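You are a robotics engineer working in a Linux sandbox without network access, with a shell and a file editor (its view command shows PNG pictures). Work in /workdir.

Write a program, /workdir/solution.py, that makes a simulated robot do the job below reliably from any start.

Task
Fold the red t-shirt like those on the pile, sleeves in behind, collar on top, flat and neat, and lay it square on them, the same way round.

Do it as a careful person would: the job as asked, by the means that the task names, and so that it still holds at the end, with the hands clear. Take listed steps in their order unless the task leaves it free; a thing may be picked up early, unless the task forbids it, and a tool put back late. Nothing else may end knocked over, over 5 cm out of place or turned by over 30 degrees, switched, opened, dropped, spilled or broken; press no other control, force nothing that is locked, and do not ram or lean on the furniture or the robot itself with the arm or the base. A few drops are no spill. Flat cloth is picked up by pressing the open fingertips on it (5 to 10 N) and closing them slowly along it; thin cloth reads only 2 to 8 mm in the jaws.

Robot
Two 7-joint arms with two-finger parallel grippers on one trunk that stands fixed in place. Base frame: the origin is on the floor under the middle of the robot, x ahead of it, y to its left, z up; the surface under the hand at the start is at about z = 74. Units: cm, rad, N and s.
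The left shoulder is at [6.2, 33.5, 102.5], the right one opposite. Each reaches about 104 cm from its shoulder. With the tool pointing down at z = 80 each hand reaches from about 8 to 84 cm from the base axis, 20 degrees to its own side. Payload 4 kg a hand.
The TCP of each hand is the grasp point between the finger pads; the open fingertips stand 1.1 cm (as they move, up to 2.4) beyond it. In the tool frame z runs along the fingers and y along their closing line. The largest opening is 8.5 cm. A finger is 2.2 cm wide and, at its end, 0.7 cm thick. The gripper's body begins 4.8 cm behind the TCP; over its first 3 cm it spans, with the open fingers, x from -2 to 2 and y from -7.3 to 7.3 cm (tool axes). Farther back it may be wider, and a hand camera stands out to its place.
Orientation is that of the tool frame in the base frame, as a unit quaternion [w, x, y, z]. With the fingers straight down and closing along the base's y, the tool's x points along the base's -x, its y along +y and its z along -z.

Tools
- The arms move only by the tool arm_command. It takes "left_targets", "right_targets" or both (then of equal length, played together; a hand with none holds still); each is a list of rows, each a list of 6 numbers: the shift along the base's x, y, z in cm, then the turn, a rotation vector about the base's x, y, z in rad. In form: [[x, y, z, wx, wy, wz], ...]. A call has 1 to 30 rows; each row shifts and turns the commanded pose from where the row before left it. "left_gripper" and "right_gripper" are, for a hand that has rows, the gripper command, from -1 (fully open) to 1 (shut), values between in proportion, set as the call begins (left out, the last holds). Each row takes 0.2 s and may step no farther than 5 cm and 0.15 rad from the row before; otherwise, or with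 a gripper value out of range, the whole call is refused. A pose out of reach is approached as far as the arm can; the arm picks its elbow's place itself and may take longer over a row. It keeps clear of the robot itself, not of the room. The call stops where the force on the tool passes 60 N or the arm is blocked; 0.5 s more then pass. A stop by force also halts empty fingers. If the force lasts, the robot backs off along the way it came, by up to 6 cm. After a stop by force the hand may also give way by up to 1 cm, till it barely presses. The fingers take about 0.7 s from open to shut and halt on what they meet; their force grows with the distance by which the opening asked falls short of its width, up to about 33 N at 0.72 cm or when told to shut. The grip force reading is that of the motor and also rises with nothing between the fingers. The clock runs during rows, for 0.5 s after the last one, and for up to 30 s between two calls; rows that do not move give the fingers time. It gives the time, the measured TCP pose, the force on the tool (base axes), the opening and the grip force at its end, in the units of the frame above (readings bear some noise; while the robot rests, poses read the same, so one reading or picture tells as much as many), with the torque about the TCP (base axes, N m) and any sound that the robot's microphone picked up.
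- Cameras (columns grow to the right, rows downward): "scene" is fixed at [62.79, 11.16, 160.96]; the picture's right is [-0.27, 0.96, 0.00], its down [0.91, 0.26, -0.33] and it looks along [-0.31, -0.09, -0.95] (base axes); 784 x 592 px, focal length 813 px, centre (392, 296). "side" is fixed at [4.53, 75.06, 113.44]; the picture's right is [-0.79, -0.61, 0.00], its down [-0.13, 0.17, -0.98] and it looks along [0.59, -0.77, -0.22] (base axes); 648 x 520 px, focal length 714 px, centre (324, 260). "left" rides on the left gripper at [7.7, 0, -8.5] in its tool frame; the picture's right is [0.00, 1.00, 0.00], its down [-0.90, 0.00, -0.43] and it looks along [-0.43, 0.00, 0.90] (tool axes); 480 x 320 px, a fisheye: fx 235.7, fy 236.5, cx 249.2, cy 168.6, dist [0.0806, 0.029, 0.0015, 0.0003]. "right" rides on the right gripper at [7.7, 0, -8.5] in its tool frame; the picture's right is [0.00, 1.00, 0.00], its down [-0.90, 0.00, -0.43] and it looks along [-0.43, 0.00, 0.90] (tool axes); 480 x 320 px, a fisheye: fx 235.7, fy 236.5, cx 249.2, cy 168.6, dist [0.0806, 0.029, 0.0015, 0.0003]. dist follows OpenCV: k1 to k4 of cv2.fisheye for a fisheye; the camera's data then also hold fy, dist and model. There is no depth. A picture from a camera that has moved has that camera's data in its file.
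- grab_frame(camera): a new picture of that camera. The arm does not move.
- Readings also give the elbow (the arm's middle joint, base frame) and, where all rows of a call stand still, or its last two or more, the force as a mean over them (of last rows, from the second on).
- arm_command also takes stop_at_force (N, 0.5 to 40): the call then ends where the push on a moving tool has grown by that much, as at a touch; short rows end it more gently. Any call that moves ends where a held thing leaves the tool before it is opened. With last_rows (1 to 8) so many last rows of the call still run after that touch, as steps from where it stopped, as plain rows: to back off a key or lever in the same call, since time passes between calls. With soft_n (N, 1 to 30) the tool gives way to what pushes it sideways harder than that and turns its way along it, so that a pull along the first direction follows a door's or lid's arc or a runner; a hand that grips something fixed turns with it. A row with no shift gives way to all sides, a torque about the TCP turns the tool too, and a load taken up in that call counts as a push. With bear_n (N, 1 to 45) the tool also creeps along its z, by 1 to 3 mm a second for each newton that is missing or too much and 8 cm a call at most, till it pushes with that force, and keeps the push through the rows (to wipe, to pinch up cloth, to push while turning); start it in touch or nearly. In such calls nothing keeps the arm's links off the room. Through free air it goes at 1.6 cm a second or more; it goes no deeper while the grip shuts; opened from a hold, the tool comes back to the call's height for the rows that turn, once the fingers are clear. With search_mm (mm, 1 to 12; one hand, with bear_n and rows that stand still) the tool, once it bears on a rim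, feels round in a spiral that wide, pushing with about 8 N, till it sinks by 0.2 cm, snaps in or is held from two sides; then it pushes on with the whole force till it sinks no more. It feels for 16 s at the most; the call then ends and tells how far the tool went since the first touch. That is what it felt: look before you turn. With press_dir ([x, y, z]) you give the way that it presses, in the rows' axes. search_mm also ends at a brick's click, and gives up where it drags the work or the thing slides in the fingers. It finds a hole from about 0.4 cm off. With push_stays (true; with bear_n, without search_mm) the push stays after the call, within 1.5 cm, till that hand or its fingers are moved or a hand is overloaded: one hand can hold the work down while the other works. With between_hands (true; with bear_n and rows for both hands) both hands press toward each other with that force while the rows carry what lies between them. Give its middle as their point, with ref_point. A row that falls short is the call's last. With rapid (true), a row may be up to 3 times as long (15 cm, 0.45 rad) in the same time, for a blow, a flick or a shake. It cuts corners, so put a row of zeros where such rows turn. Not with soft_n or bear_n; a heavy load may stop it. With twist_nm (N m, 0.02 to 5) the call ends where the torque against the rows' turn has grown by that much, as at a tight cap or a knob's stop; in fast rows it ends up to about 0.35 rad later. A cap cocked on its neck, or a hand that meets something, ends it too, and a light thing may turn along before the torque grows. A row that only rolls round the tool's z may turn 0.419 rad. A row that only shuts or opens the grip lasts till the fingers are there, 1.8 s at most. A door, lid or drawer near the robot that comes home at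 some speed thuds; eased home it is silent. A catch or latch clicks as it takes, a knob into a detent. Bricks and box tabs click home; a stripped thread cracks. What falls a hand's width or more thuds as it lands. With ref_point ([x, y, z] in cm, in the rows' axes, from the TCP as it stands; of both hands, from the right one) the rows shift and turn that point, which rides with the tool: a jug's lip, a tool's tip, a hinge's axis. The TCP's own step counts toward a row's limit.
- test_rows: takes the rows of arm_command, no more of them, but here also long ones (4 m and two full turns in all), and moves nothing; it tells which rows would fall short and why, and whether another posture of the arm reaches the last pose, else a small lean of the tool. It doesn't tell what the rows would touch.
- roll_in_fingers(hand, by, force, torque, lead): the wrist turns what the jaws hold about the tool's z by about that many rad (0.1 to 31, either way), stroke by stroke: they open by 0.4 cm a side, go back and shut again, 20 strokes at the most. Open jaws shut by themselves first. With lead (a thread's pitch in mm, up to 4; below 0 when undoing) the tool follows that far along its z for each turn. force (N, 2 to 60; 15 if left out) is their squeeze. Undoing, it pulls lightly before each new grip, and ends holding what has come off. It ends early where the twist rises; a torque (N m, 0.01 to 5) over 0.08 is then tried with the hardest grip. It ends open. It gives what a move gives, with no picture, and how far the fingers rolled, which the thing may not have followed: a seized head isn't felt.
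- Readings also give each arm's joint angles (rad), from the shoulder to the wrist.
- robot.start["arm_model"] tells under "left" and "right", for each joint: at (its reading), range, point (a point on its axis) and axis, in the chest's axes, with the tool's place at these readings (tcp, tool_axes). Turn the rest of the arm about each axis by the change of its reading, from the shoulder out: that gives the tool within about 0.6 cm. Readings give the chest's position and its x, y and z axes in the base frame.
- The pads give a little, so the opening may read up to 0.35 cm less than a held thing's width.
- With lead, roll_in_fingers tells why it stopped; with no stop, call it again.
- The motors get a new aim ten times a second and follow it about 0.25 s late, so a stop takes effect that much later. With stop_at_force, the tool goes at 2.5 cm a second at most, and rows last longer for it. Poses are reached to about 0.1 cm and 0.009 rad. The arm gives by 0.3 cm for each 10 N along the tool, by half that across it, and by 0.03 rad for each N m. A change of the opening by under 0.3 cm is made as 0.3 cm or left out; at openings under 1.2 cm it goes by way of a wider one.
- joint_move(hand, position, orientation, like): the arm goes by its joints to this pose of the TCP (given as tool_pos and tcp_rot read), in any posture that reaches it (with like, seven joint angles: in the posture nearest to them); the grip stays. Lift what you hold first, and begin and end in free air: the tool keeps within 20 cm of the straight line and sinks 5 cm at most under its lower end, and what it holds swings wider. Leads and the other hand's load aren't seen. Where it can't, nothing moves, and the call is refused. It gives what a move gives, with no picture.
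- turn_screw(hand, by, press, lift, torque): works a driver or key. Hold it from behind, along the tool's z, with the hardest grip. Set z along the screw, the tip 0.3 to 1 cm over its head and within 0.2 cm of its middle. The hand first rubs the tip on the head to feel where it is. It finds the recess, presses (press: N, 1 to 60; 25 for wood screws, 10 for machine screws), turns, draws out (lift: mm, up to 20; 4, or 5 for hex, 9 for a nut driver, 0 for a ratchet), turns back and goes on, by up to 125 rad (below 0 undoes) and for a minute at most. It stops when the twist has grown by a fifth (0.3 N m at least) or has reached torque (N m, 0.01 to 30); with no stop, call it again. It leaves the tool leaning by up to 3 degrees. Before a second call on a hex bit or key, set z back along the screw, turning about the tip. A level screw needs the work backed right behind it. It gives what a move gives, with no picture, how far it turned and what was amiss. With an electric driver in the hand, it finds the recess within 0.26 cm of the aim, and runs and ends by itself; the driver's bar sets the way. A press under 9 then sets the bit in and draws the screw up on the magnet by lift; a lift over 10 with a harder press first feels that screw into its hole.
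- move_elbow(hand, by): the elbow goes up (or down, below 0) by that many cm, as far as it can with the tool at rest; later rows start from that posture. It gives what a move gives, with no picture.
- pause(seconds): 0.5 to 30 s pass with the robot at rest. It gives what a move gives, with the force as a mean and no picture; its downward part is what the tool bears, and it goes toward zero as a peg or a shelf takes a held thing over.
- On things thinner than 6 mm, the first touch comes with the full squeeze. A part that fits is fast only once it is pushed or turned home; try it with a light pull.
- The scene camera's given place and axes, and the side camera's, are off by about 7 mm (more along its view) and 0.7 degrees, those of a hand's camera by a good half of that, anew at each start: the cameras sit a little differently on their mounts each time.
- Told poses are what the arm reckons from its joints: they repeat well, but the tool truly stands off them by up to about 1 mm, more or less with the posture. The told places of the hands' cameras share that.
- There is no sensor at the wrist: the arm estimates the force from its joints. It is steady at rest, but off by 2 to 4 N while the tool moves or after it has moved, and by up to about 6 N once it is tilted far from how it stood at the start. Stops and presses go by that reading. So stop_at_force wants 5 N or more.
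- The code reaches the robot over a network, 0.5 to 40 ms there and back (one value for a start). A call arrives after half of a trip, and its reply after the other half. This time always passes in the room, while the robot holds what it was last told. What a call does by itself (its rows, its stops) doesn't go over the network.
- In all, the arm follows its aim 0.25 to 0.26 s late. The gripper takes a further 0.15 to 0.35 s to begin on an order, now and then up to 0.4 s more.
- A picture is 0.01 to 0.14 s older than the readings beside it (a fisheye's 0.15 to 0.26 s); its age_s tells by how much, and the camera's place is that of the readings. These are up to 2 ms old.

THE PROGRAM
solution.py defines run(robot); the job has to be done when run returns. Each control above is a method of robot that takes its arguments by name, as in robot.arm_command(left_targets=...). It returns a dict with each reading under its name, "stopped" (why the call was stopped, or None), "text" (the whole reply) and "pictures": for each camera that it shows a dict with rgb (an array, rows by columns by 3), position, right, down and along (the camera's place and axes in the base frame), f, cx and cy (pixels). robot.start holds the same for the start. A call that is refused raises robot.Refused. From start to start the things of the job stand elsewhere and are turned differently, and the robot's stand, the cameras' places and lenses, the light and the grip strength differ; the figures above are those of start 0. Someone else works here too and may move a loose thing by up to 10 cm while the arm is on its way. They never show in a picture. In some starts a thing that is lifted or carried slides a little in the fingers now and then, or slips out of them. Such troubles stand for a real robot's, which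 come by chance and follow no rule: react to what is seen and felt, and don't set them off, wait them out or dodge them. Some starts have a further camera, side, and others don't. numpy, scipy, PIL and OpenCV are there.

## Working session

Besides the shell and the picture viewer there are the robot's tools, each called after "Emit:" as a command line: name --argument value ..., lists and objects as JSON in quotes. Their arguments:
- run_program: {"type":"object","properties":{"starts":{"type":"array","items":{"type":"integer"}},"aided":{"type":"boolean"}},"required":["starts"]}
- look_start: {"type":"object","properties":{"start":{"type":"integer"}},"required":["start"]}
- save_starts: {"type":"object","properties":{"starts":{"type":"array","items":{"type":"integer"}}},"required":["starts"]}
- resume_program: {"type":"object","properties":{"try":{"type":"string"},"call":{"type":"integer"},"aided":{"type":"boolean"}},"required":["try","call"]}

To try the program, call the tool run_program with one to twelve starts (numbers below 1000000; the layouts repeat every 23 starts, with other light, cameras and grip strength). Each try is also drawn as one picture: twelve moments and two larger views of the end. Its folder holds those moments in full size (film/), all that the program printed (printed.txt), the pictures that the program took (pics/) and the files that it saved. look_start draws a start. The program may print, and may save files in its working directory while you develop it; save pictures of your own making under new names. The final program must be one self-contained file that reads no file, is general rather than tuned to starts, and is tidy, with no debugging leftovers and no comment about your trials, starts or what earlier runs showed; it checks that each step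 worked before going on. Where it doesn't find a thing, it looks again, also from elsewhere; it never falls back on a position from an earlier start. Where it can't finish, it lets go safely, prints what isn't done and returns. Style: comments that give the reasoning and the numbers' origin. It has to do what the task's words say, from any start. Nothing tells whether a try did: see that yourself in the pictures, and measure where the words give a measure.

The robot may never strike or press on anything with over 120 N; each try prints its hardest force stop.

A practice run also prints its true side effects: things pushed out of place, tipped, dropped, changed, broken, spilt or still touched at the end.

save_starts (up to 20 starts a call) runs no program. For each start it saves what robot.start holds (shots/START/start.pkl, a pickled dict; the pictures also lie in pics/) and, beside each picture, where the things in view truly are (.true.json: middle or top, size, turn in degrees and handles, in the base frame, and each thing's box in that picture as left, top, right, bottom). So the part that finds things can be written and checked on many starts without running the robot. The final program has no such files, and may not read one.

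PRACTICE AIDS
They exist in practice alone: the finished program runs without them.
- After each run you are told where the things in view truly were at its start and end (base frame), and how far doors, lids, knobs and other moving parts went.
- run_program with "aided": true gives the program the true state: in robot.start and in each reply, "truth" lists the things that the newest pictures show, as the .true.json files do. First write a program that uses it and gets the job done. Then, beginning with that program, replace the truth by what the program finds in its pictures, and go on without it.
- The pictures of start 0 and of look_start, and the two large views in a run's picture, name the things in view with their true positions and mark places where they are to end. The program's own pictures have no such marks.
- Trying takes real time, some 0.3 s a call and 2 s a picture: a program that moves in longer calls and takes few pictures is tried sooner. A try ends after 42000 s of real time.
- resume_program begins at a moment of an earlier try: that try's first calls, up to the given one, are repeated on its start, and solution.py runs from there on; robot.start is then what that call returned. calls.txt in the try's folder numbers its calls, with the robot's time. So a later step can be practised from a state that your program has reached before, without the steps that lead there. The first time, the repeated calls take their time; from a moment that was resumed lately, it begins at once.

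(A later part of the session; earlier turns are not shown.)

```bash
cd /workdir; cat w/c_job.py
```

```text
# ---------------------------------------------------------------- the job

NEAR_END, FAR_END = (-6, 21), (-8, -17)     # of the drawn-out shirt, from the place where it is spread
PINCH_OPENING = 3.2     # gathers a ridge 1.5 cm high, which is enough to carry the shirt
CREASE = 1.8            # the cloth that goes into the half fold's bend, on the collar's side of it
FARTHEST = 100.5        # from its shoulder a hand reaches this far over the pile


class Job:
    def __init__(self, robot):
        self.arms = Arms(robot)
        self.table_z = TABLE_Z
        self.table = self.pile = self.pile_top = self.pile_tint = self.planner = None
        self.shirt = None       # its outline, as last seen
        self.place = None       # where it lies or is to be laid
        self.taken = []         # the sides that it has been taken by, in their order
        self.packet = None      # its box, once it is folded in half

    @property
    def folded(self):
        return self.taken[1:]

    # ------------------------------------------------------------ looking

    def parked(self, hand):
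        return in_air(hand, SHOULDER[hand][:2] + (43, 12 * SIDE[hand]), self.table_z + 22, 0)

    def eye(self, hand, xy, height, target, heading):
        """The pose at xy, or as near as the arm easily gets, whose camera shows the target."""
        pose = np.r_[xy, self.table_z + height, heading, 0, 0]
        for _ in range(80):
            ray = np.r_[target, self.table_z] - pose[:3] - tool_axes(pose) @ CAMERA
            # The middle of what the fingers leave free lies 0.12 rad behind their own direction.
            pose[4:] = unit(angle(ray)) * np.arctan2(length(ray[:2]), -ray[2]) + 0.12 * unit(heading)
            if cramp(hand, pose[:3], pose[4:]) > 0:
                pose[0] += 0.5
            elif stretch(hand, pose[:3], pose[4:]) > 70:
                pose[:2] -= 0.5 * unit(bearing(hand, pose))
        return pose

    def pictures(self, poses, hands=HANDS):
        """Goes to the poses and takes pictures; the last row lets the arms come to rest."""
        self.arms.move({hand: [pose, pose] for hand, pose in poses.items()})
        return [self.arms.picture(hand) for hand in hands]

    def from_above(self, target, height, aheads, turns=(0,)):
        """Pictures by the nearer hand, centred so far ahead of the target, at headings so far from its arm's."""
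        self.rise()
        hand, shots = nearer_hand(target), []
        for heading in bearing(hand, target) + np.array(turns):
            for ahead in aheads:
                centre = target + ahead * unit(heading)
                eye = self.eye(hand, centre - (CAMERA[0] + 0.3 * ahead) * unit(heading), height, centre, heading)
                shots += self.pictures({hand: eye, OTHER[hand]: self.parked(OTHER[hand])}, [hand])
        return shots

    def rise(self):
        """Lifts the empty hands clear of everything on the table."""
        aims = self.arms.aim
        low = [hand for hand in HANDS if aims[hand][2] < self.table_z + 12]
        try:
            self.arms.move({h: [in_air(h, aims[h][:2], self.table_z + 14, aims[h][3], aims[h][4:])] for h in low})
        except Mishap:
            self.park(HANDS)
        self.arms.untangle()
        self.arms.raise_elbows()

    def park(self, hands):
        """Takes the hands back one at a time, and twice over: one arm may be in the other's way."""
        for hand in 2 * hands:
            with suppress(Mishap):
                self.arms.move({hand: [self.parked(hand)]})

    def survey(self):
        """Looks over all that is in reach, more widely if need be. Returns the pile's rough place."""
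        self.rise()
        shots, spots = [], {hand: np.array([38.0, 20 * SIDE[hand]]) for hand in HANDS}
        for spread in (0.0, 0.7, -0.5):
            for far in (-8, 22, 62):
                shots += self.pictures({h: self.eye(h, xy, 38, xy + far * unit(spread * SIDE[h]), spread * SIDE[h])
                                        for h, xy in spots.items()})
            view = TopView(shots, (55, 0), 100, self.table_z, 0.5)
            shirt = view.red()
            if shirt is not None:
                self.table, pile = find_table_and_pile(view, shirt)
                if pile is not None:
                    self.shirt = shirt
                    return pile.middle
        raise Mishap("no red shirt or no pile in sight")

    def bare(self, points, pile):
        """How far the points lie from all that is not bare table."""
        return np.min([-self.table.distance(points), -self.shirt.depth(points), length(points - pile) - 16], 0)

    def feel_height(self, xy, start):
        """Touches what lies at xy, coming down from height start, and returns its height."""
        hand = nearer_hand(xy)
        low = on_cloth(hand, xy, self.table_z, bearing(hand, xy), 0)
        require(low is not None, "the pile is out of reach")
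        over = in_air(hand, low[:2], start + 4, low[3])
        low[4:] = over[4:]
        self.arms.move({hand: [over, raised(over, -4)], OTHER[hand]: [self.parked(OTHER[hand])] * 2}, opening=0)
        for _ in range(5):
            try:
                self.arms.move({hand: [raised(low, -2)]}, stop_at_force=7)
                break
            except Mishap:
                # The force reading is noisy. After a true touch the hand can't go 4 mm deeper.
                touch = self.arms.aim[hand]
                self.arms.move({hand: [raised(touch, -0.4)]})
                if self.arms.measured(hand, touch[3])[2] > touch[2] - 0.2:
                    self.arms.move({hand: [raised(touch, 3), in_air(hand, touch[:2], self.table_z + 18, touch[3])]},
                                   opening=PINCH_OPENING)
                    return touch[2] - 1.1 * np.sin(length(touch[4:]))
        raise Mishap("felt nothing where the pictures show a surface")

    def calibrate(self, pile):
        """Finds how the hand cameras sit on their mounts, from pictures at three headings."""
        shots = []
        for heading, x in ((1.4, 54), (0, 46), (0, 68), (-1.4, 54)):
            shots += self.pictures({h: self.eye(h, (50, 20 * side), 32, (x, 14 * side), heading * side)
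                                    for h, side in SIDE.items()})
        xy = lattice(np.arange(28, 90, 0.25), np.arange(-55, 55, 0.25))
        points = np.dstack([xy, np.full(xy.shape[:2], self.table_z)])
        for hand, error in mount_errors(shots, points, self.bare(xy, pile) > 4, 0.25).items():
            self.arms.mount[hand] += error

    def like_pile(self, rgb):
        return np.clip(1.5 - length(chroma(rgb) - self.pile_tint) / 0.28, 0, 1)

    def look_at_pile(self, near):
        """Finds the pile's top shirt. Pictures from opposite sides cancel what error the camera still has."""
        for height in (29, 40):
            # The shirt's outline lies about 1 cm under its top.
            view = TopView(self.from_above(near, height, (-4, 4), (1.4, -1.4)), near, 30, self.pile_top - 1)
            if self.pile is None:
                middle = length(view.xy - near) < 4
                self.pile_tint = np.median(np.vstack([chroma(rgb)[middle & (w > 0)] for rgb, w in view.layers]), 0)
            shape = view.shape(view.merged(self.like_pile) > 0.5, thinnest=0.6)
            if shape is not None and shape.whole():
                # While a sleeve hides a part of the pile, the earlier measure is the better one.
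                if self.pile is None or shape.area > 0.9 * self.pile.area:
                    self.pile = Folded(shape)
                    self.planner = Planner(self.table, self.pile)
                return
            near = near if shape is None else shape.middle
        raise Mishap("the pile is not in full view")

    def look_at_shirt(self, near, level=0.4, spread=11):
        """Looks till the shirt's whole outline, `level` over the table, is seen. From 38 cm up,
        a picture spans 42 cm; `spread` is how far the pictures lie to either side of the middle."""
        for _ in range(3):
            shots = self.from_above(near, 38, sorted({-spread, spread}))
            shirt = TopView(shots, near, 42, self.table_z + level).red()
            if shirt is not None and shirt.whole():
                self.shirt = shirt
                return shirt
            if shirt is None:
                self.survey()
            near, spread = (shirt or self.shirt).middle, spread + 5
        raise Mishap("the shirt is not in full view")

    def get_bearings(self):
        near = self.survey()
        spots = lattice(np.arange(30, 70, 2), np.arange(-50, 50, 2)).reshape(-1, 2)
        reach = np.min([length(spots - SHOULDER[hand][:2]) for hand in HANDS], 0)
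        spot = spots[np.argmax(np.minimum(self.bare(spots, near), 12) - np.abs(reach - 50) / 10)]
        self.table_z = self.feel_height(spot, self.table_z + 4)
        self.pile_top = self.feel_height(near, self.table_z + 12)
        require(self.pile_top > self.table_z + 1, "the pile is not where it was seen")
        self.calibrate(near)
        self.look_at_pile(near)

    # ------------------------------------------------------------ handling cloth

    def check_unmoved(self, hand, point):
        """A last look from close by: the cloth round the point must lie as the shirt was seen."""
        view = TopView([self.arms.picture(hand)], point, 6, self.shirt.view.z)
        seen = (view.weight > 0) & (length(view.xy - point) < 5.5)
        depth = self.shirt.depth(view.xy)
        wrong = np.where(view.merged(redness) > 0.5, depth < -1.5, depth > 1.5)
        if wrong[seen].sum() > 0.15 * seen.sum():
            raise Missed("the shirt has been moved")

    def pinch(self, grips, opening=PINCH_OPENING, roll=0.0, apart=0.0, scoop=0.0, level=0.0, later=None):
        """Pinches the cloth at {hand: (point, direction of the closing line)}, `level` over the table.

        At an edge that direction points inward, and `roll` brings the outer finger down to the
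        table while the inner one stands on the cloth. With scoop = 1 only the outer one travels.
        `apart` leans the hands away from each other, and `later` is {hand: the turn that follows}.
        """
        poses, shifts, middle = {}, {}, np.mean([xy for xy, _ in grips.values()], 0)
        for hand, (xy, inward) in grips.items():
            lean = roll * unit(inward) + apart * unit(angle(middle - xy))
            heading = facing_out(hand, xy, inward + np.pi / 2, later[hand] if later else 0)
            poses[hand] = on_cloth(hand, xy, self.table_z + level, heading, opening, lean)
            shifts[hand] = opening / 2 * np.r_[scoop * unit(inward), -0.5 * np.sin(roll), 0, 0, 0]
            require(poses[hand] is not None, "the cloth is out of reach")
            require(level > 1 or self.pile.distance(xy) > 2.5, "the cloth lies too near the pile")
        self.arms.move({h: [in_air(h, pose[:2], pose[2] + 10, pose[3], pose[4:])] for h, pose in poses.items()},
                       opening=opening)
        self.arms.raise_elbows()
        for hand, (xy, _) in grips.items():
            self.check_unmoved(hand, xy)
        # At table height the tips press 5 to 10 N through the cloth; each mm deeper adds 3 N.
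        for deeper in (0.0, 0.2, 0.4):
            self.arms.move({h: [raised(pose, up) for up in (2.5, 0.6, -deeper)] for h, pose in poses.items()})
            shares = (0.4, 0.8, 1, 1, 1) if scoop else (0,)
            self.arms.move({h: [self.arms.aim[h] + share * shifts[h] for share in shares] for h in poses}, opening=0)
            poses = {h: pose for h, pose in poses.items() if not self.arms.holds_firmly(h)}
            if not poses:
                return
            self.arms.move({h: [raised(pose, 2.5)] for h, pose in poses.items()}, opening=opening + 0.8)
        raise Missed("the fingers got no cloth")

    def tip_grip(self, tip, by=2.0):
        """A pinch whose ridge points at a tip of the shirt."""
        point, inward = self.shirt.inside_of(tip, by)
        return point, inward + np.pi / 2

    def edge_grip(self, start, outward, inset=0.5):
        """A pinch of the edge that a ray from start meets: of the fingers' 3.2 cm, 1.1 lie beside it."""
        return self.shirt.edge(start, unit(outward)) - inset * unit(outward), outward + np.pi

    def lead(self, paths):
        """Moves hands that hold cloth. A leaning hand ends higher: its lower finger must not scrape."""
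        self.arms.move({h: path[:-1] + [raised(path[-1], 1.2 * np.sin(length(path[-1][4:])))] for h, path in paths.items()})
        for hand in paths:
            require(self.arms.holds(hand), "the %s hand lost the cloth" % hand)

    def course(self, stations, leans=None):
        """The paths of both hands through stations (frame, span, height over the table). They
        stand side by side in each frame and turn with it, so the cloth is not twisted.
        `leans` is {hand: its lean, in the frame's axes}."""
        aims, paths = self.arms.aim, {hand: [] for hand in HANDS}
        start = here = np.r_[self.between(), length(aims[LEFT][:2] - aims[RIGHT][:2]), aims[LEFT][2], aims[RIGHT][2]]
        for frame, span, height in stations:
            there = np.r_[frame[:2], here[2] + wrap(frame[2] - here[2]), span, [self.table_z + height] * 2]
            change = there - here
            far = np.hypot(length(change[:2]) + abs(change[2]) * span / 2, np.abs(change[4:]).max())
            for state in np.linspace(here, there, int(far / 4.3) + 2)[1:]:
                for hand, z in zip(HANDS, state[4:]):
                    outward = SIDE[hand] * unit(state[2] + np.pi / 2)
                    lean = placed((0, 0, state[2]), leans[hand] if leans else (0, 0))
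                    paths[hand].append(in_air(hand, state[:2] + state[3] / 2 * outward, z, aims[hand][3] + state[2] - start[2], lean))
            here = there
        return paths

    def between(self):
        """The frame midway between the hands, with the left hand to its left."""
        left, right = (self.arms.aim[hand][:2] for hand in HANDS)
        return np.r_[(left + right) / 2, angle(left - right) - np.pi / 2]

    def span(self):
        return length(self.arms.aim[LEFT][:3] - self.arms.aim[RIGHT][:3])

    def toward(self, frame, share):
        """A frame part of the way from between the hands to another one."""
        here = self.between()
        return here + share * np.r_[frame[:2] - here[:2], wrap(frame[2] - here[2])]

    def let_go(self, hands=HANDS):
        aims = self.arms.aim
        self.arms.move({h: [in_air(h, aims[h][:2], aims[h][2] + up, aims[h][3], aims[h][4:]) for up in (0, 3, 12)]
                        for h in hands}, opening=PINCH_OPENING + 0.5)

    def wipe_off(self, ways, far=2.5):
        """Opens the fingers and slides them on along {hand: direction} before they lift, so that
        the rear finger strokes down the edge that the pinch has turned up."""
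        aims = self.arms.aim
        self.arms.move({h: [aims[h]] for h in ways}, opening=3.0)
< truncated lines 274-407 >
...RT_WIDTH / 2
            own = [[(HALF, 0), (HALF, wide - 1)], [(1.2 - HALF, 6.4), (-HALF, 5.3), (1.1 - HALF, 0)]]
            if side not in self.folded:
                own += [[(HALF, wide), (-2, wide)], [(3.7 - HALF, 12), (1.2 - HALF, 6.4)]]
            elif len(self.folded) == 2:
                own += [[(HALF, wide), (3 - HALF, wide)]]
            parts += [along_line(np.array(part) * (1, side), 1.0) for part in own]
        self.place, misfit = shirt.fit(np.vstack(parts), np.r_[shirt.middle, self.place[2]], 6, 0.25)
        return misfit

    def edge_at(self, u, side):
        """How far the shirt reaches to one side of its axis, at u."""
        middle = placed(self.place, (u, 0))
        return length(self.shirt.edge(middle, unit(self.place[2] + side * np.pi / 2)) - middle)

    def neckline(self):
        """How clearly a close look shows the front's deep neckline: 6 or more on the front, 4.5 at most on the back."""
        neck = placed(self.place, (3 - HALF, 0))
        view = TopView(self.from_above(neck, 12, (0,)), neck, 13, self.table_z + 0.4, 0.1)
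        return find_neck(view, ahead_of(self.place, -HALF) + (0, 0, np.pi))[1]

    def turn_over(self):
        """Takes the shirt by a hem corner and a sleeve, and turns it over like a page."""
        hem, sleeves = (self.corners_at(self.place, corner) for corner in (HEM_CORNER, SLEEVE_TIP))
        tips = min(({hand: hem[side], OTHER[hand]: sleeves[side]} for hand, side in product(HANDS, HANDS)), key=strain_at)
        hands = np.r_[tips[LEFT], wrap(angle(tips[LEFT] - tips[RIGHT]) - np.pi / 2)]
        self.lay_again(tips, np.sign(seen_from(hands, self.place[:2])[0]), hands[2])

    def lies_flat(self):
        """A pleat or a turned-over edge takes up at least 3 cm of the shirt's width or length."""
        misfit = self.locate()
        wide = min(self.edge_at(u, 1) + self.edge_at(u, -1) for u in (18, 12, 6, 0))
        long = np.ptp(seen_from(self.place, self.shirt.outline)[:, 0])
        return misfit < 0.75 and wide > SHIRT_WIDTH - 3 and long > SHIRT_LENGTH - 2

    def lay_flat(self):
        """Lays the shirt flat on its face, from whatever state. Hung by any two far corners it shows
        where its sleeves are; hung by those it frees its hem; hung by the hem it falls flat."""
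        self.taken, doubt_hem = [], False
        for _ in range(9):
            place, share = match_shirt(self.shirt)
            hem, sleeves = (self.corners_at(place, corner) for corner in (HEM_CORNER, SLEEVE_TIP))
            # With the hands swapped the shirt is flipped, and the edge in hand stays turned over: not so the hem.
            sleeves = sleeves if strain_at(sleeves) < 30 else swapped(sleeves)
            free = all(length(seen_from(place, hem[hand]) - HEM_CORNER * (1, side)) < 4.2 for hand, side in SIDE.items())
            # Heaps and ropes match a third of the outline at best, and cover under 600 cm^2 of the shirt's 1430.
            known = share > 0.34 and self.shirt.area > 600
            if known and free and not doubt_hem and strain_at(hem) < 40:
                self.look_at_pile(self.pile.place[:2])
                self.lay_by_hem(hem)
                if self.lies_flat():
                    if self.neckline() < 5.2:
                        return
                    self.turn_over()
                doubt_hem = True
                continue
            if known and length(sleeves[LEFT] - sleeves[RIGHT]) > 22 and strain_at(sleeves) < 60:
                self.lay_again(sleeves, -1)
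            else:
                self.take_ends(self.outermost_tip())
                self.lay_by_corners(1)
            doubt_hem = False
        raise Mishap("the shirt does not lie flat")

    def check_shirt(self):
        """Finds the shirt's place. It must lie straight, and what is folded in must have stayed so."""
        require(self.locate() < 0.8, "the shirt lies askew")
        for side in self.folded:
            edges = np.array([self.edge_at(u, side) for u in (19, 10, 0, -10, -16)]) - self.pile.wide / 2
            require(-2 < edges.min() and edges.max() < 3.2, "a side fold is not straight")

    # ------------------------------------------------------------ folding

    def drag(self, way, far):
        """Slides the shirt along the table by what the hands hold."""
        paths = {}
        for hand, pose in self.arms.aim.items():
            # A hand that ends at the pile goes over it. Lifting takes up cloth, about a quarter of the height.
            over = self.pile_top - self.table_z + 0.5 if self.pile.distance(pose[:2] + far * unit(way)) < 5 else 0
            paths[hand] = [in_air(hand, pose[:2] + share * (far - over / 4) * unit(way), pose[2] + 1.5 + over, pose[3], pose[4:])
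                           for share in (0, 0.5, 1)]
        self.lead(paths)
        self.place = self.place + np.r_[far * unit(way), 0]

    def fold_over(self, ends, arcs, fullness):
        """Swings each hand to its end pose over an arc that stands so high over the table.
        The lower `fullness` is, the more steeply the arc rises and falls."""
        paths = {hand: [] for hand in ends}
        for hand, end in ends.items():
            start = self.arms.aim[hand]
            for turn in np.linspace(0, np.pi, 7)[1:]:
                pose = start + (end - start) * (1 - np.cos(turn)) / 2
                z = max(pose[2], self.table_z + 1.2 + arcs[hand] * abs(np.sin(turn)) ** fullness)
                paths[hand].append(in_air(hand, pose[:2], z, pose[3], pose[4:]))
        self.lead(paths)

    def take_side(self):
        """Takes a cuff and a hem corner and draws the shirt that way, which unrolls the other sleeve.
        From the second time on, the side in hand is then folded in."""
        side, draw, at_cuff = cheapest(self.planner.side_costs(self.place[None], self.taken))
        place, outward = self.place, self.place[2] + side * np.pi / 2
        corner = self.shirt.outline[np.argmax(seen_from(place, self.shirt.outline) @ (1, side))]
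        grips = {at_cuff: self.edge_grip(placed(place, (CUFF_AT, side * 13)), outward - side * CUFF_SLANT),
                 OTHER[at_cuff]: self.edge_grip(corner - 2.2 * (unit(place[2]) + unit(outward)), outward)}
        # In a fold the slanting cuff comes to lie in its mirror image, and its hand has to turn with it.
        turns = {at_cuff: 2 * side * CUFF_SLANT if self.taken else 0, OTHER[at_cuff]: 0}
        self.pinch(grips, roll=0.08, level=-0.05, later={hand: turn / 2 for hand, turn in turns.items()})
        if draw:
            self.drag(outward, draw)
        if self.taken:
            # What the inner finger stood on goes to its mirror image.
            held = {hand: seen_from(place, xy + PINCH_OPENING / 2 * unit(inward)) for hand, (xy, inward) in grips.items()}
            self.fold_side(side, held, turns)
        self.wipe_off({hand: inward + (turns[hand] if self.taken else np.pi) for hand, (_, inward) in grips.items()},
                      3.5 if self.taken else 2.5)
        self.taken.append(side)

    def fold_side(self, side, held, turns):
        """Lays the points (u, v) in hand over onto the shirt's back, leaving it as wide as the pile."""
        line, ends, arcs = self.pile.wide / 2, {}, {}
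        for hand, (u, v) in held.items():
            # The fold's bend uses up a little cloth. The second sleeve comes to lie on the first one.
            slack, height = (1.4, 1.4) if u > 0 else (0.5, 2.0 if self.folded else 1.3)
            target = placed(self.place, (u, side * (2 * line + slack) - v))
            ends[hand] = in_air(hand, target, self.table_z + height, self.arms.aim[hand][3] + turns[hand])
            arcs[hand] = 0.5 + 0.6 * (abs(v) - line)      # well inside the cloth's own arc, so that nothing pulls
        self.fold_over(ends, arcs, 0.8)

    def fold_in_half(self):
        """Lays the shoulders on the hem, leaving the shirt as long as the pile."""
        place, crease, ends = self.place, self.pile.long + CREASE - HALF, {}
        opening = 3.8       # wider than for one layer: the shoulders are four
        pull = cheapest(self.planner.half_costs(place[None]))
        grips = {hand: self.edge_grip(placed(place, (-16, side * (self.edge_at(-16, side) - 1.6))), place[2] + np.pi, 0.7)
                 for hand, side in SIDE.items()}
        # Where the halves will be taken, their side edges have to lie on each other.
        upper, lower = ((self.edge_at(u, 1) - self.edge_at(u, -1)) / 2 for u in (-12, 16))
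        # The hands are only 15 cm apart: they lean away from each other, and turn their cameras outward if they can.
        self.pinch(grips, opening, roll=0.05, apart=0.2, level=-0.2, later={hand: -1.6 * side for hand, side in SIDE.items()})
        if pull:
            self.drag(place[2] + np.pi, pull)
        for hand, (xy, _) in grips.items():
            pose, apart = self.arms.aim[hand], -0.2 * SIDE[hand] * unit(place[2] + np.pi / 2)
            # What the inner finger stood on goes to its mirror image.
            travel = 2 * (crease - seen_from(place, xy)[0]) - opening / 2
            end = in_air(hand, placed(np.r_[pose[:2], place[2]], (travel, np.clip(lower - upper, -1, 1))), self.table_z + 2.4, pose[3], apart)
            # Under a hand that leans forward the cloth has to bend back, which takes up 1.5 cm per rad.
            ends[hand] = in_air(hand, end[:2] - 1.5 * (end[4:] @ unit(place[2])) * unit(place[2]), end[2], end[3], apart)
        # A low, flat arc rolls the upper half over without dragging the lower one along.
        self.fold_over(ends, dict.fromkeys(HANDS, 6.8), 0.5)
        self.wipe_off(dict.fromkeys(HANDS, place[2]))
        self.place = ahead_of(self.place, crease + self.pile.long / 2 + 1)

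    def check_folded(self, place):
        """Finds the folded shirt's box near a place. It must be square, and of the pile's size."""
        own = seen_from(place, self.shirt.outline)
        guess = np.r_[placed(place, (own.min(0) + own.max(0)) / 2), place[2]]
        place, misfit = self.shirt.fit(folded_outline(*np.ptp(own, axis=0)), guess, 2, 0.15)
        self.packet = Box(place, *np.ptp(seen_from(place, self.shirt.outline), axis=0))
        require(misfit < 0.5, "the folded shirt is not square")
        # The pile's rounded edges make its box read 1 cm small.
        off = np.array([self.packet.long - self.pile.long, self.packet.wide - self.pile.wide]) - 1
        require(np.abs(off).max() < 2.2, "the folded shirt is not of the pile's size")

    def check_packet(self):
        """Looks at the pile, which may have been moved, and at the folded shirt, which is widest 1.5 cm up."""
        self.look_at_pile(self.pile.place[:2])
        self.look_at_shirt(self.place[:2], 1.5, spread=0)
        self.check_folded(self.place)

    def lay_on_pile(self):
        """Takes both halves by their side edges, just behind the hem, and lays them on the pile fold first."""
        place, long, top, target, grips = self.packet.place, self.packet.long, self.pile_top - self.table_z, self.pile.place, {}
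        # The lower half is what the upper one and the fold's bend (1.3 cm) leave of the shirt.
        hang = SHIRT_LENGTH - self.pile.long - CREASE - 1.3 - 2.8
        for hand, side in SIDE.items():
            # A hand that has the pile at the end of its reach takes hold nearer to the fold.
            us = np.arange(hang - long / 2, -1, -0.25)
            arms = placed(target, [(u, side * (self.packet.wide / 2 - 1.5)) for u in us]) - SHOULDER[hand][:2]
            best = np.argmin(np.maximum(length(arms), FARTHEST + 0.5))
            target = target - np.r_[np.clip(length(arms[best]) - FARTHEST, 0, 1.2) * unit(angle(arms[best])), 0]
            grips[hand] = self.edge_grip(placed(place, (us[best], 0)), place[2] + side * np.pi / 2, 1.3)
        # The outer finger stands on the table 0.7 cm beside the edge and scoops all layers up.
        self.pinch(grips, 4.0, roll=PACKET_ROLL, scoop=0.4, level=-0.35, later=dict.fromkeys(HANDS, 0.7 * wrap(target[2] - place[2])))
        held, span = self.between(), self.span() + 0.8
        leans = {hand: seen_from(held * (0, 0, 1), self.arms.aim[hand][4:] + 0.2 * unit(place[2])) for hand in HANDS}

        def carry(to, *stations):
            """Through stations (how far short of the place `to`, height)."""
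            frames = [np.r_[placed(to, seen_from(place, held[:2]) - (back, 0)), to[2] + held[2] - place[2]] for back, _ in stations]
            self.lead(self.course([(frame, span, z) for frame, (_, z) in zip(frames, stations)], leans))

        carry(place, (0.3, 3), (0.25 * hang, 0.7 * hang), (0.5 * hang, top + hang + 2))
        carry(target, (0.75 * hang, top + hang + 2))
        # The fold touches down first and is dragged into place. The last stretch is straight
        # down, with the collar's end tipped up, or that end would be rolled under.
        carry(target, (0.72 * hang, top + hang - 1), (0.35 * hang, top + 0.6 * hang), (3, top + 7), (0.2, top + 4.5), (0.1, top + 1.4))
        self.wipe_off({hand: target[2] + side * np.pi / 2 for hand, side in SIDE.items()})

    def check_result(self):
        """The shirt must cover the pile, with each of its edges near the pile's."""
        pile = self.pile
        view = TopView(self.from_above(pile.place[:2], 34, (-4, 4), (1.4, -1.4)), pile.place[:2], 30, self.pile_top + 1.5)
        shirt = view.red()
        require(shirt is not None and shirt.whole(), "the shirt is not on the pile")
        self.shirt = shirt
        self.check_folded(pile.place)
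        own = seen_from(pile.place, shirt.outline)
        beyond = np.array([-own.min(0), own.max(0)]) - (pile.long / 2 + 0.5, pile.wide / 2 + 0.5)
        require(np.abs(beyond).max() < 2.2, "the shirt does not lie square on the pile")
        require(view.shape(view.merged(self.like_pile) > 0.5, thinnest=1.5) is None, "the pile is not covered")

    def persist(self, check, step):
        """Looks, and does a step; again if the fingers did not find the cloth."""
        for _ in range(3):
            check()
            try:
                return step()
            except Missed:
                self.put_down()
        raise Mishap("the fingers keep missing the cloth")

    def attempt(self):
        if self.pile is None:
            self.get_bearings()
        self.fetch_back()
        self.lay_flat()
        for step in [self.take_side] * len(DRAWS) + [self.fold_in_half]:
            self.persist(self.check_shirt, step)
        self.persist(self.check_packet, self.lay_on_pile)
        self.check_result()


ATTEMPTS = 6


def run(robot):
    job = Job(robot)
    for _ in range(ATTEMPTS):
        try:
            job.attempt()
            print("Done: the red shirt lies folded on the pile.")
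            break
        except Mishap as mishap:
            print("Not done yet:", mishap)
        finally:
            job.put_down()
    else:
        print("Giving up: the red shirt does not lie folded neatly on the pile.")
```

```bash
cd /workdir; sed -n 270,412p w/c_job.py
```

```text
        """Opens the fingers and slides them on along {hand: direction} before they lift, so that
        the rear finger strokes down the edge that the pinch has turned up."""
        aims = self.arms.aim
        self.arms.move({h: [aims[h]] for h in ways}, opening=3.0)
        # If the arms meet on the way up, nothing is lost: the next look shows how the cloth lies.
        with suppress(Mishap):
            self.arms.move({h: [in_air(h, aims[h][:2] + on * far * unit(way), aims[h][2] + up, aims[h][3], aims[h][4:])
                                for on, up in ((0.45, 0), (1, 0.4), (1.1, 4), (0.8, 11))] for h, way in ways.items()})

    def put_down(self):
        """Whatever went wrong: lays what hangs from the hands on the free table, and lets go."""
        aims = self.arms.aim
        laden = [hand for hand in HANDS if self.arms.holds(hand) and aims[hand][2] > self.table_z + 8]
        empty = [hand for hand in HANDS if hand not in laden]
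        with suppress(Mishap):
            self.let_go(empty)
        self.park(empty)
        if laden:
            shift = self.place[:2] - np.mean([aims[hand][:2] for hand in laden], 0)
            with suppress(Mishap):
                self.arms.move({h: [in_air(h, aims[h][:2] + shift, z, aims[h][3]) for z in (aims[h][2], self.table_z + 6)]
                                for h in laden})
            with suppress(Mishap):
                self.let_go(laden)

    # ------------------------------------------------------------ opening the heap

    def outermost_tip(self):
        """The corner that sticks out most; of about equal ones the nearest to the pile, so that the
        shirt is drawn away from it."""
        corners = self.shirt.corners()
        out = length(corners - self.shirt.middle) - 100 * (self.pile.distance(corners) < 3)
        corners = corners[out > out.max() - 1.5]
        return corners[np.argmin(self.pile.distance(corners))]

    def draw_out(self, point, closing, level=0.0):
        """Lifts the shirt by one point and draws it out along the table, to the left. Returns the hand."""
        # The left hand pinches surely as far as 92 cm from its shoulder, if the right one is not in the way.
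        left = length(point - SHOULDER[LEFT][:2]) < 92 and length(point - self.parked(RIGHT)[:2]) > 20
        hand, idle = (LEFT, RIGHT) if left else (RIGHT, LEFT)
        waiting = posture(idle, self.parked(idle)[None, :2], 22)
        # Hanging by a corner the shirt is up to 47 cm long.
        swing = [((-6, -22), 47), ((-6, 14), 10)]
        self.place = self.planner.best_place(
            [(-19, -20), (18, -23), (19, 23), (-16, 20)],
            lambda p: side_by_side(p, 16, 20) + side_by_side(p, -7, 17) + side_by_side(p, -19, 20, 36)
            + strain({LEFT: posture(LEFT, placed(p, (15, 21))), RIGHT: posture(RIGHT, placed(p, (-14, -10)))})
            + sum(strain({hand: posture(hand, placed(p, at), z), idle: waiting}) for at, z in swing + [(NEAR_END, 2)]))
        self.arms.move({idle: [self.parked(idle)]})
        self.pinch({hand: (point, closing)}, level=level)
        stops = [(point, 22 + 3 * level)] + [(placed(self.place, at), z) for at, z in swing]
        headings = np.linspace(self.arms.aim[hand][3], self.place[2], 3)
        path = [in_air(hand, xy, self.table_z + z, heading) for (xy, z), heading in zip(stops, headings)]
        self.lead({hand: [raised(self.arms.aim[hand], 3)] + path})
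        return hand

    def leave_drawn(self, hand):
        """Lays down the end that the shirt was drawn out by, and looks."""
        self.lead({hand: [in_air(hand, placed(self.place, NEAR_END), self.table_z + 1.5, self.place[2])]})
        self.let_go([hand])
        self.look_at_shirt(placed(self.place, (-7, 2)))

    def farthest_from(self, at):
        """The drawn-out shirt's tip that lies farthest from a point (u, v)."""
        return self.shirt.outline[np.argmax(length(self.shirt.outline - placed(self.place, at)))]

    def fetch_back(self):
        """Looks at the shirt, and draws it off the pile if a failed attempt has left it there."""
        shirt = self.look_at_shirt(self.shirt.middle)
        xy = shirt.view.xy.reshape(-1, 2)
        overlap = np.minimum(shirt.depth(xy), -self.pile.distance(xy))
        if overlap.max() > 4:
            point = xy[np.argmax(overlap)]
            closing = bearing(nearer_hand(point), point) + np.pi / 2
            self.leave_drawn(self.draw_out(point, closing, self.pile_top - self.table_z + 0.3))
            self.look_at_pile(self.pile.place[:2])

    def take_ends(self, tip):
        """Draws the shirt out by a tip. The left hand then holds that, and the right one the far end."""
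        hand, grips = self.draw_out(*self.tip_grip(tip, 2.2)), {}
        if hand == LEFT:
            held, end = placed(self.place, [NEAR_END, FAR_END])
            out = bearing(RIGHT, end)
            shots = self.pictures({LEFT: in_air(LEFT, held, self.table_z + 10, self.place[2]),
                                   RIGHT: self.eye(RIGHT, end - 7 * unit(out), 24, end, out)}, [RIGHT])
            shirt = TopView(shots, end, 26, self.table_z + 0.4).red()
            require(shirt is not None, "the shirt's far end is not in sight")
            self.shirt = shirt
        else:
            self.leave_drawn(RIGHT)
            grips[LEFT] = self.tip_grip(self.farthest_from(FAR_END))
        self.pinch({**grips, RIGHT: self.tip_grip(self.farthest_from(NEAR_END))})

    def lay_by_corners(self, way):
        """Lifts the shirt by the two corners in hand and lays it down away from the robot (way 1)
        or toward it (-1). Whatever trails is dragged smooth."""
        span = min(self.span() + 0.5, 41)
        top, low, end = (ahead_of(self.place, way * u) for u in (-19, 11, 16))
        self.lead(self.course([(self.toward(top, 0.3), span - 2, 18), (top, span, 36), (low, span, 6), (end, span, 1.5)]))
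        self.let_go()
        self.look_at_shirt(self.place[:2])

    def lay_again(self, tips, way, turn=None):
        """Takes the shirt by {hand: corner} and lays it down anew, if possible with the hands at a given turn."""
        self.place = self.planner.best_place(
            [(-16 * way, -16), (18 * way, -24), (18 * way, 24), (-16 * way, 19)],
            lambda p: side_by_side(p, 16 * way, 20) + side_by_side(p, -12 * way, 14) + side_by_side(p, -19 * way, 20, 36)
            + (0 if turn is None else 5 * np.abs(p[:, 2] - turn)))
        self.pinch({hand: self.tip_grip(point) for hand, point in tips.items()})
        self.lay_by_corners(way)

    # ------------------------------------------------------------ laying flat

    def corners_at(self, place, corner):
        """For each hand the seen corner nearest to a corner of the flat shirt on that hand's side."""
        return {hand: self.shirt.corner_near(placed(place, 1.15 * corner * (1, side))) for hand, side in SIDE.items()}

    def lay_by_hem(self, corners):
        """Hangs the shirt by its hem and lays it away from the robot. Its collar is dragged the
        last 8 cm, which pulls it smooth."""
        self.place = self.planner.best_place(
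            mirrored([(HALF + 2, 15.5), (-15, 15.5), (-HALF - 2, 7)]),
            lambda p: side_by_side(p, 20, 13.5, 1) + side_by_side(p, -28, 13.5, 44) + least(self.planner.side_costs(p, []))
            + self.planner.crowding(p, mirrored([(-10, 21), (-HALF - 7, 8)]), 9))
        along = angle(corners[LEFT] - corners[RIGHT])
        self.pinch({hand: (self.shirt.inside_of(corner, 2.4)[0], along) for hand, corner in corners.items()},
                   later=dict.fromkeys(HANDS, 0.6 * wrap(self.place[2] + np.pi / 2 - along)))
        span = self.span() + np.clip((27 - self.span()) / 2, 0, 1)
        top, low, end = (ahead_of(self.place, u) for u in (-28, 16.5, 20))
        self.lead(self.course([(self.toward(top, 0.02), span - 0.5, 3), (self.toward(top, 0.5), span - 0.5, 30),
                               (top, span, 44), (low, span, 3.5), (end, span, 1.2)]))
        self.let_go()

    def locate(self):
        """Finds the shirt's place from its hem, its neck and its sides. Returns the mean misfit."""
        shirt, parts = self.look_at_shirt(self.place[:2], 0.7 if self.folded else 0.4), []
        for side in (1, -1):
            wide = self.pile.wide / 2 + 0.2 if side in self.folded else SHIRT_WIDTH / 2
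            own = [[(HALF, 0), (HALF, wide - 1)], [(1.2 - HALF, 6.4), (-HALF, 5.3), (1.1 - HALF, 0)]]
            if side not in self.folded:
                own += [[(HALF, wide), (-2, wide)], [(3.7 - HALF, 12), (1.2 - HALF, 6.4)]]
            elif len(self.folded) == 2:
                own += [[(HALF, wide), (3 - HALF, wide)]]
```

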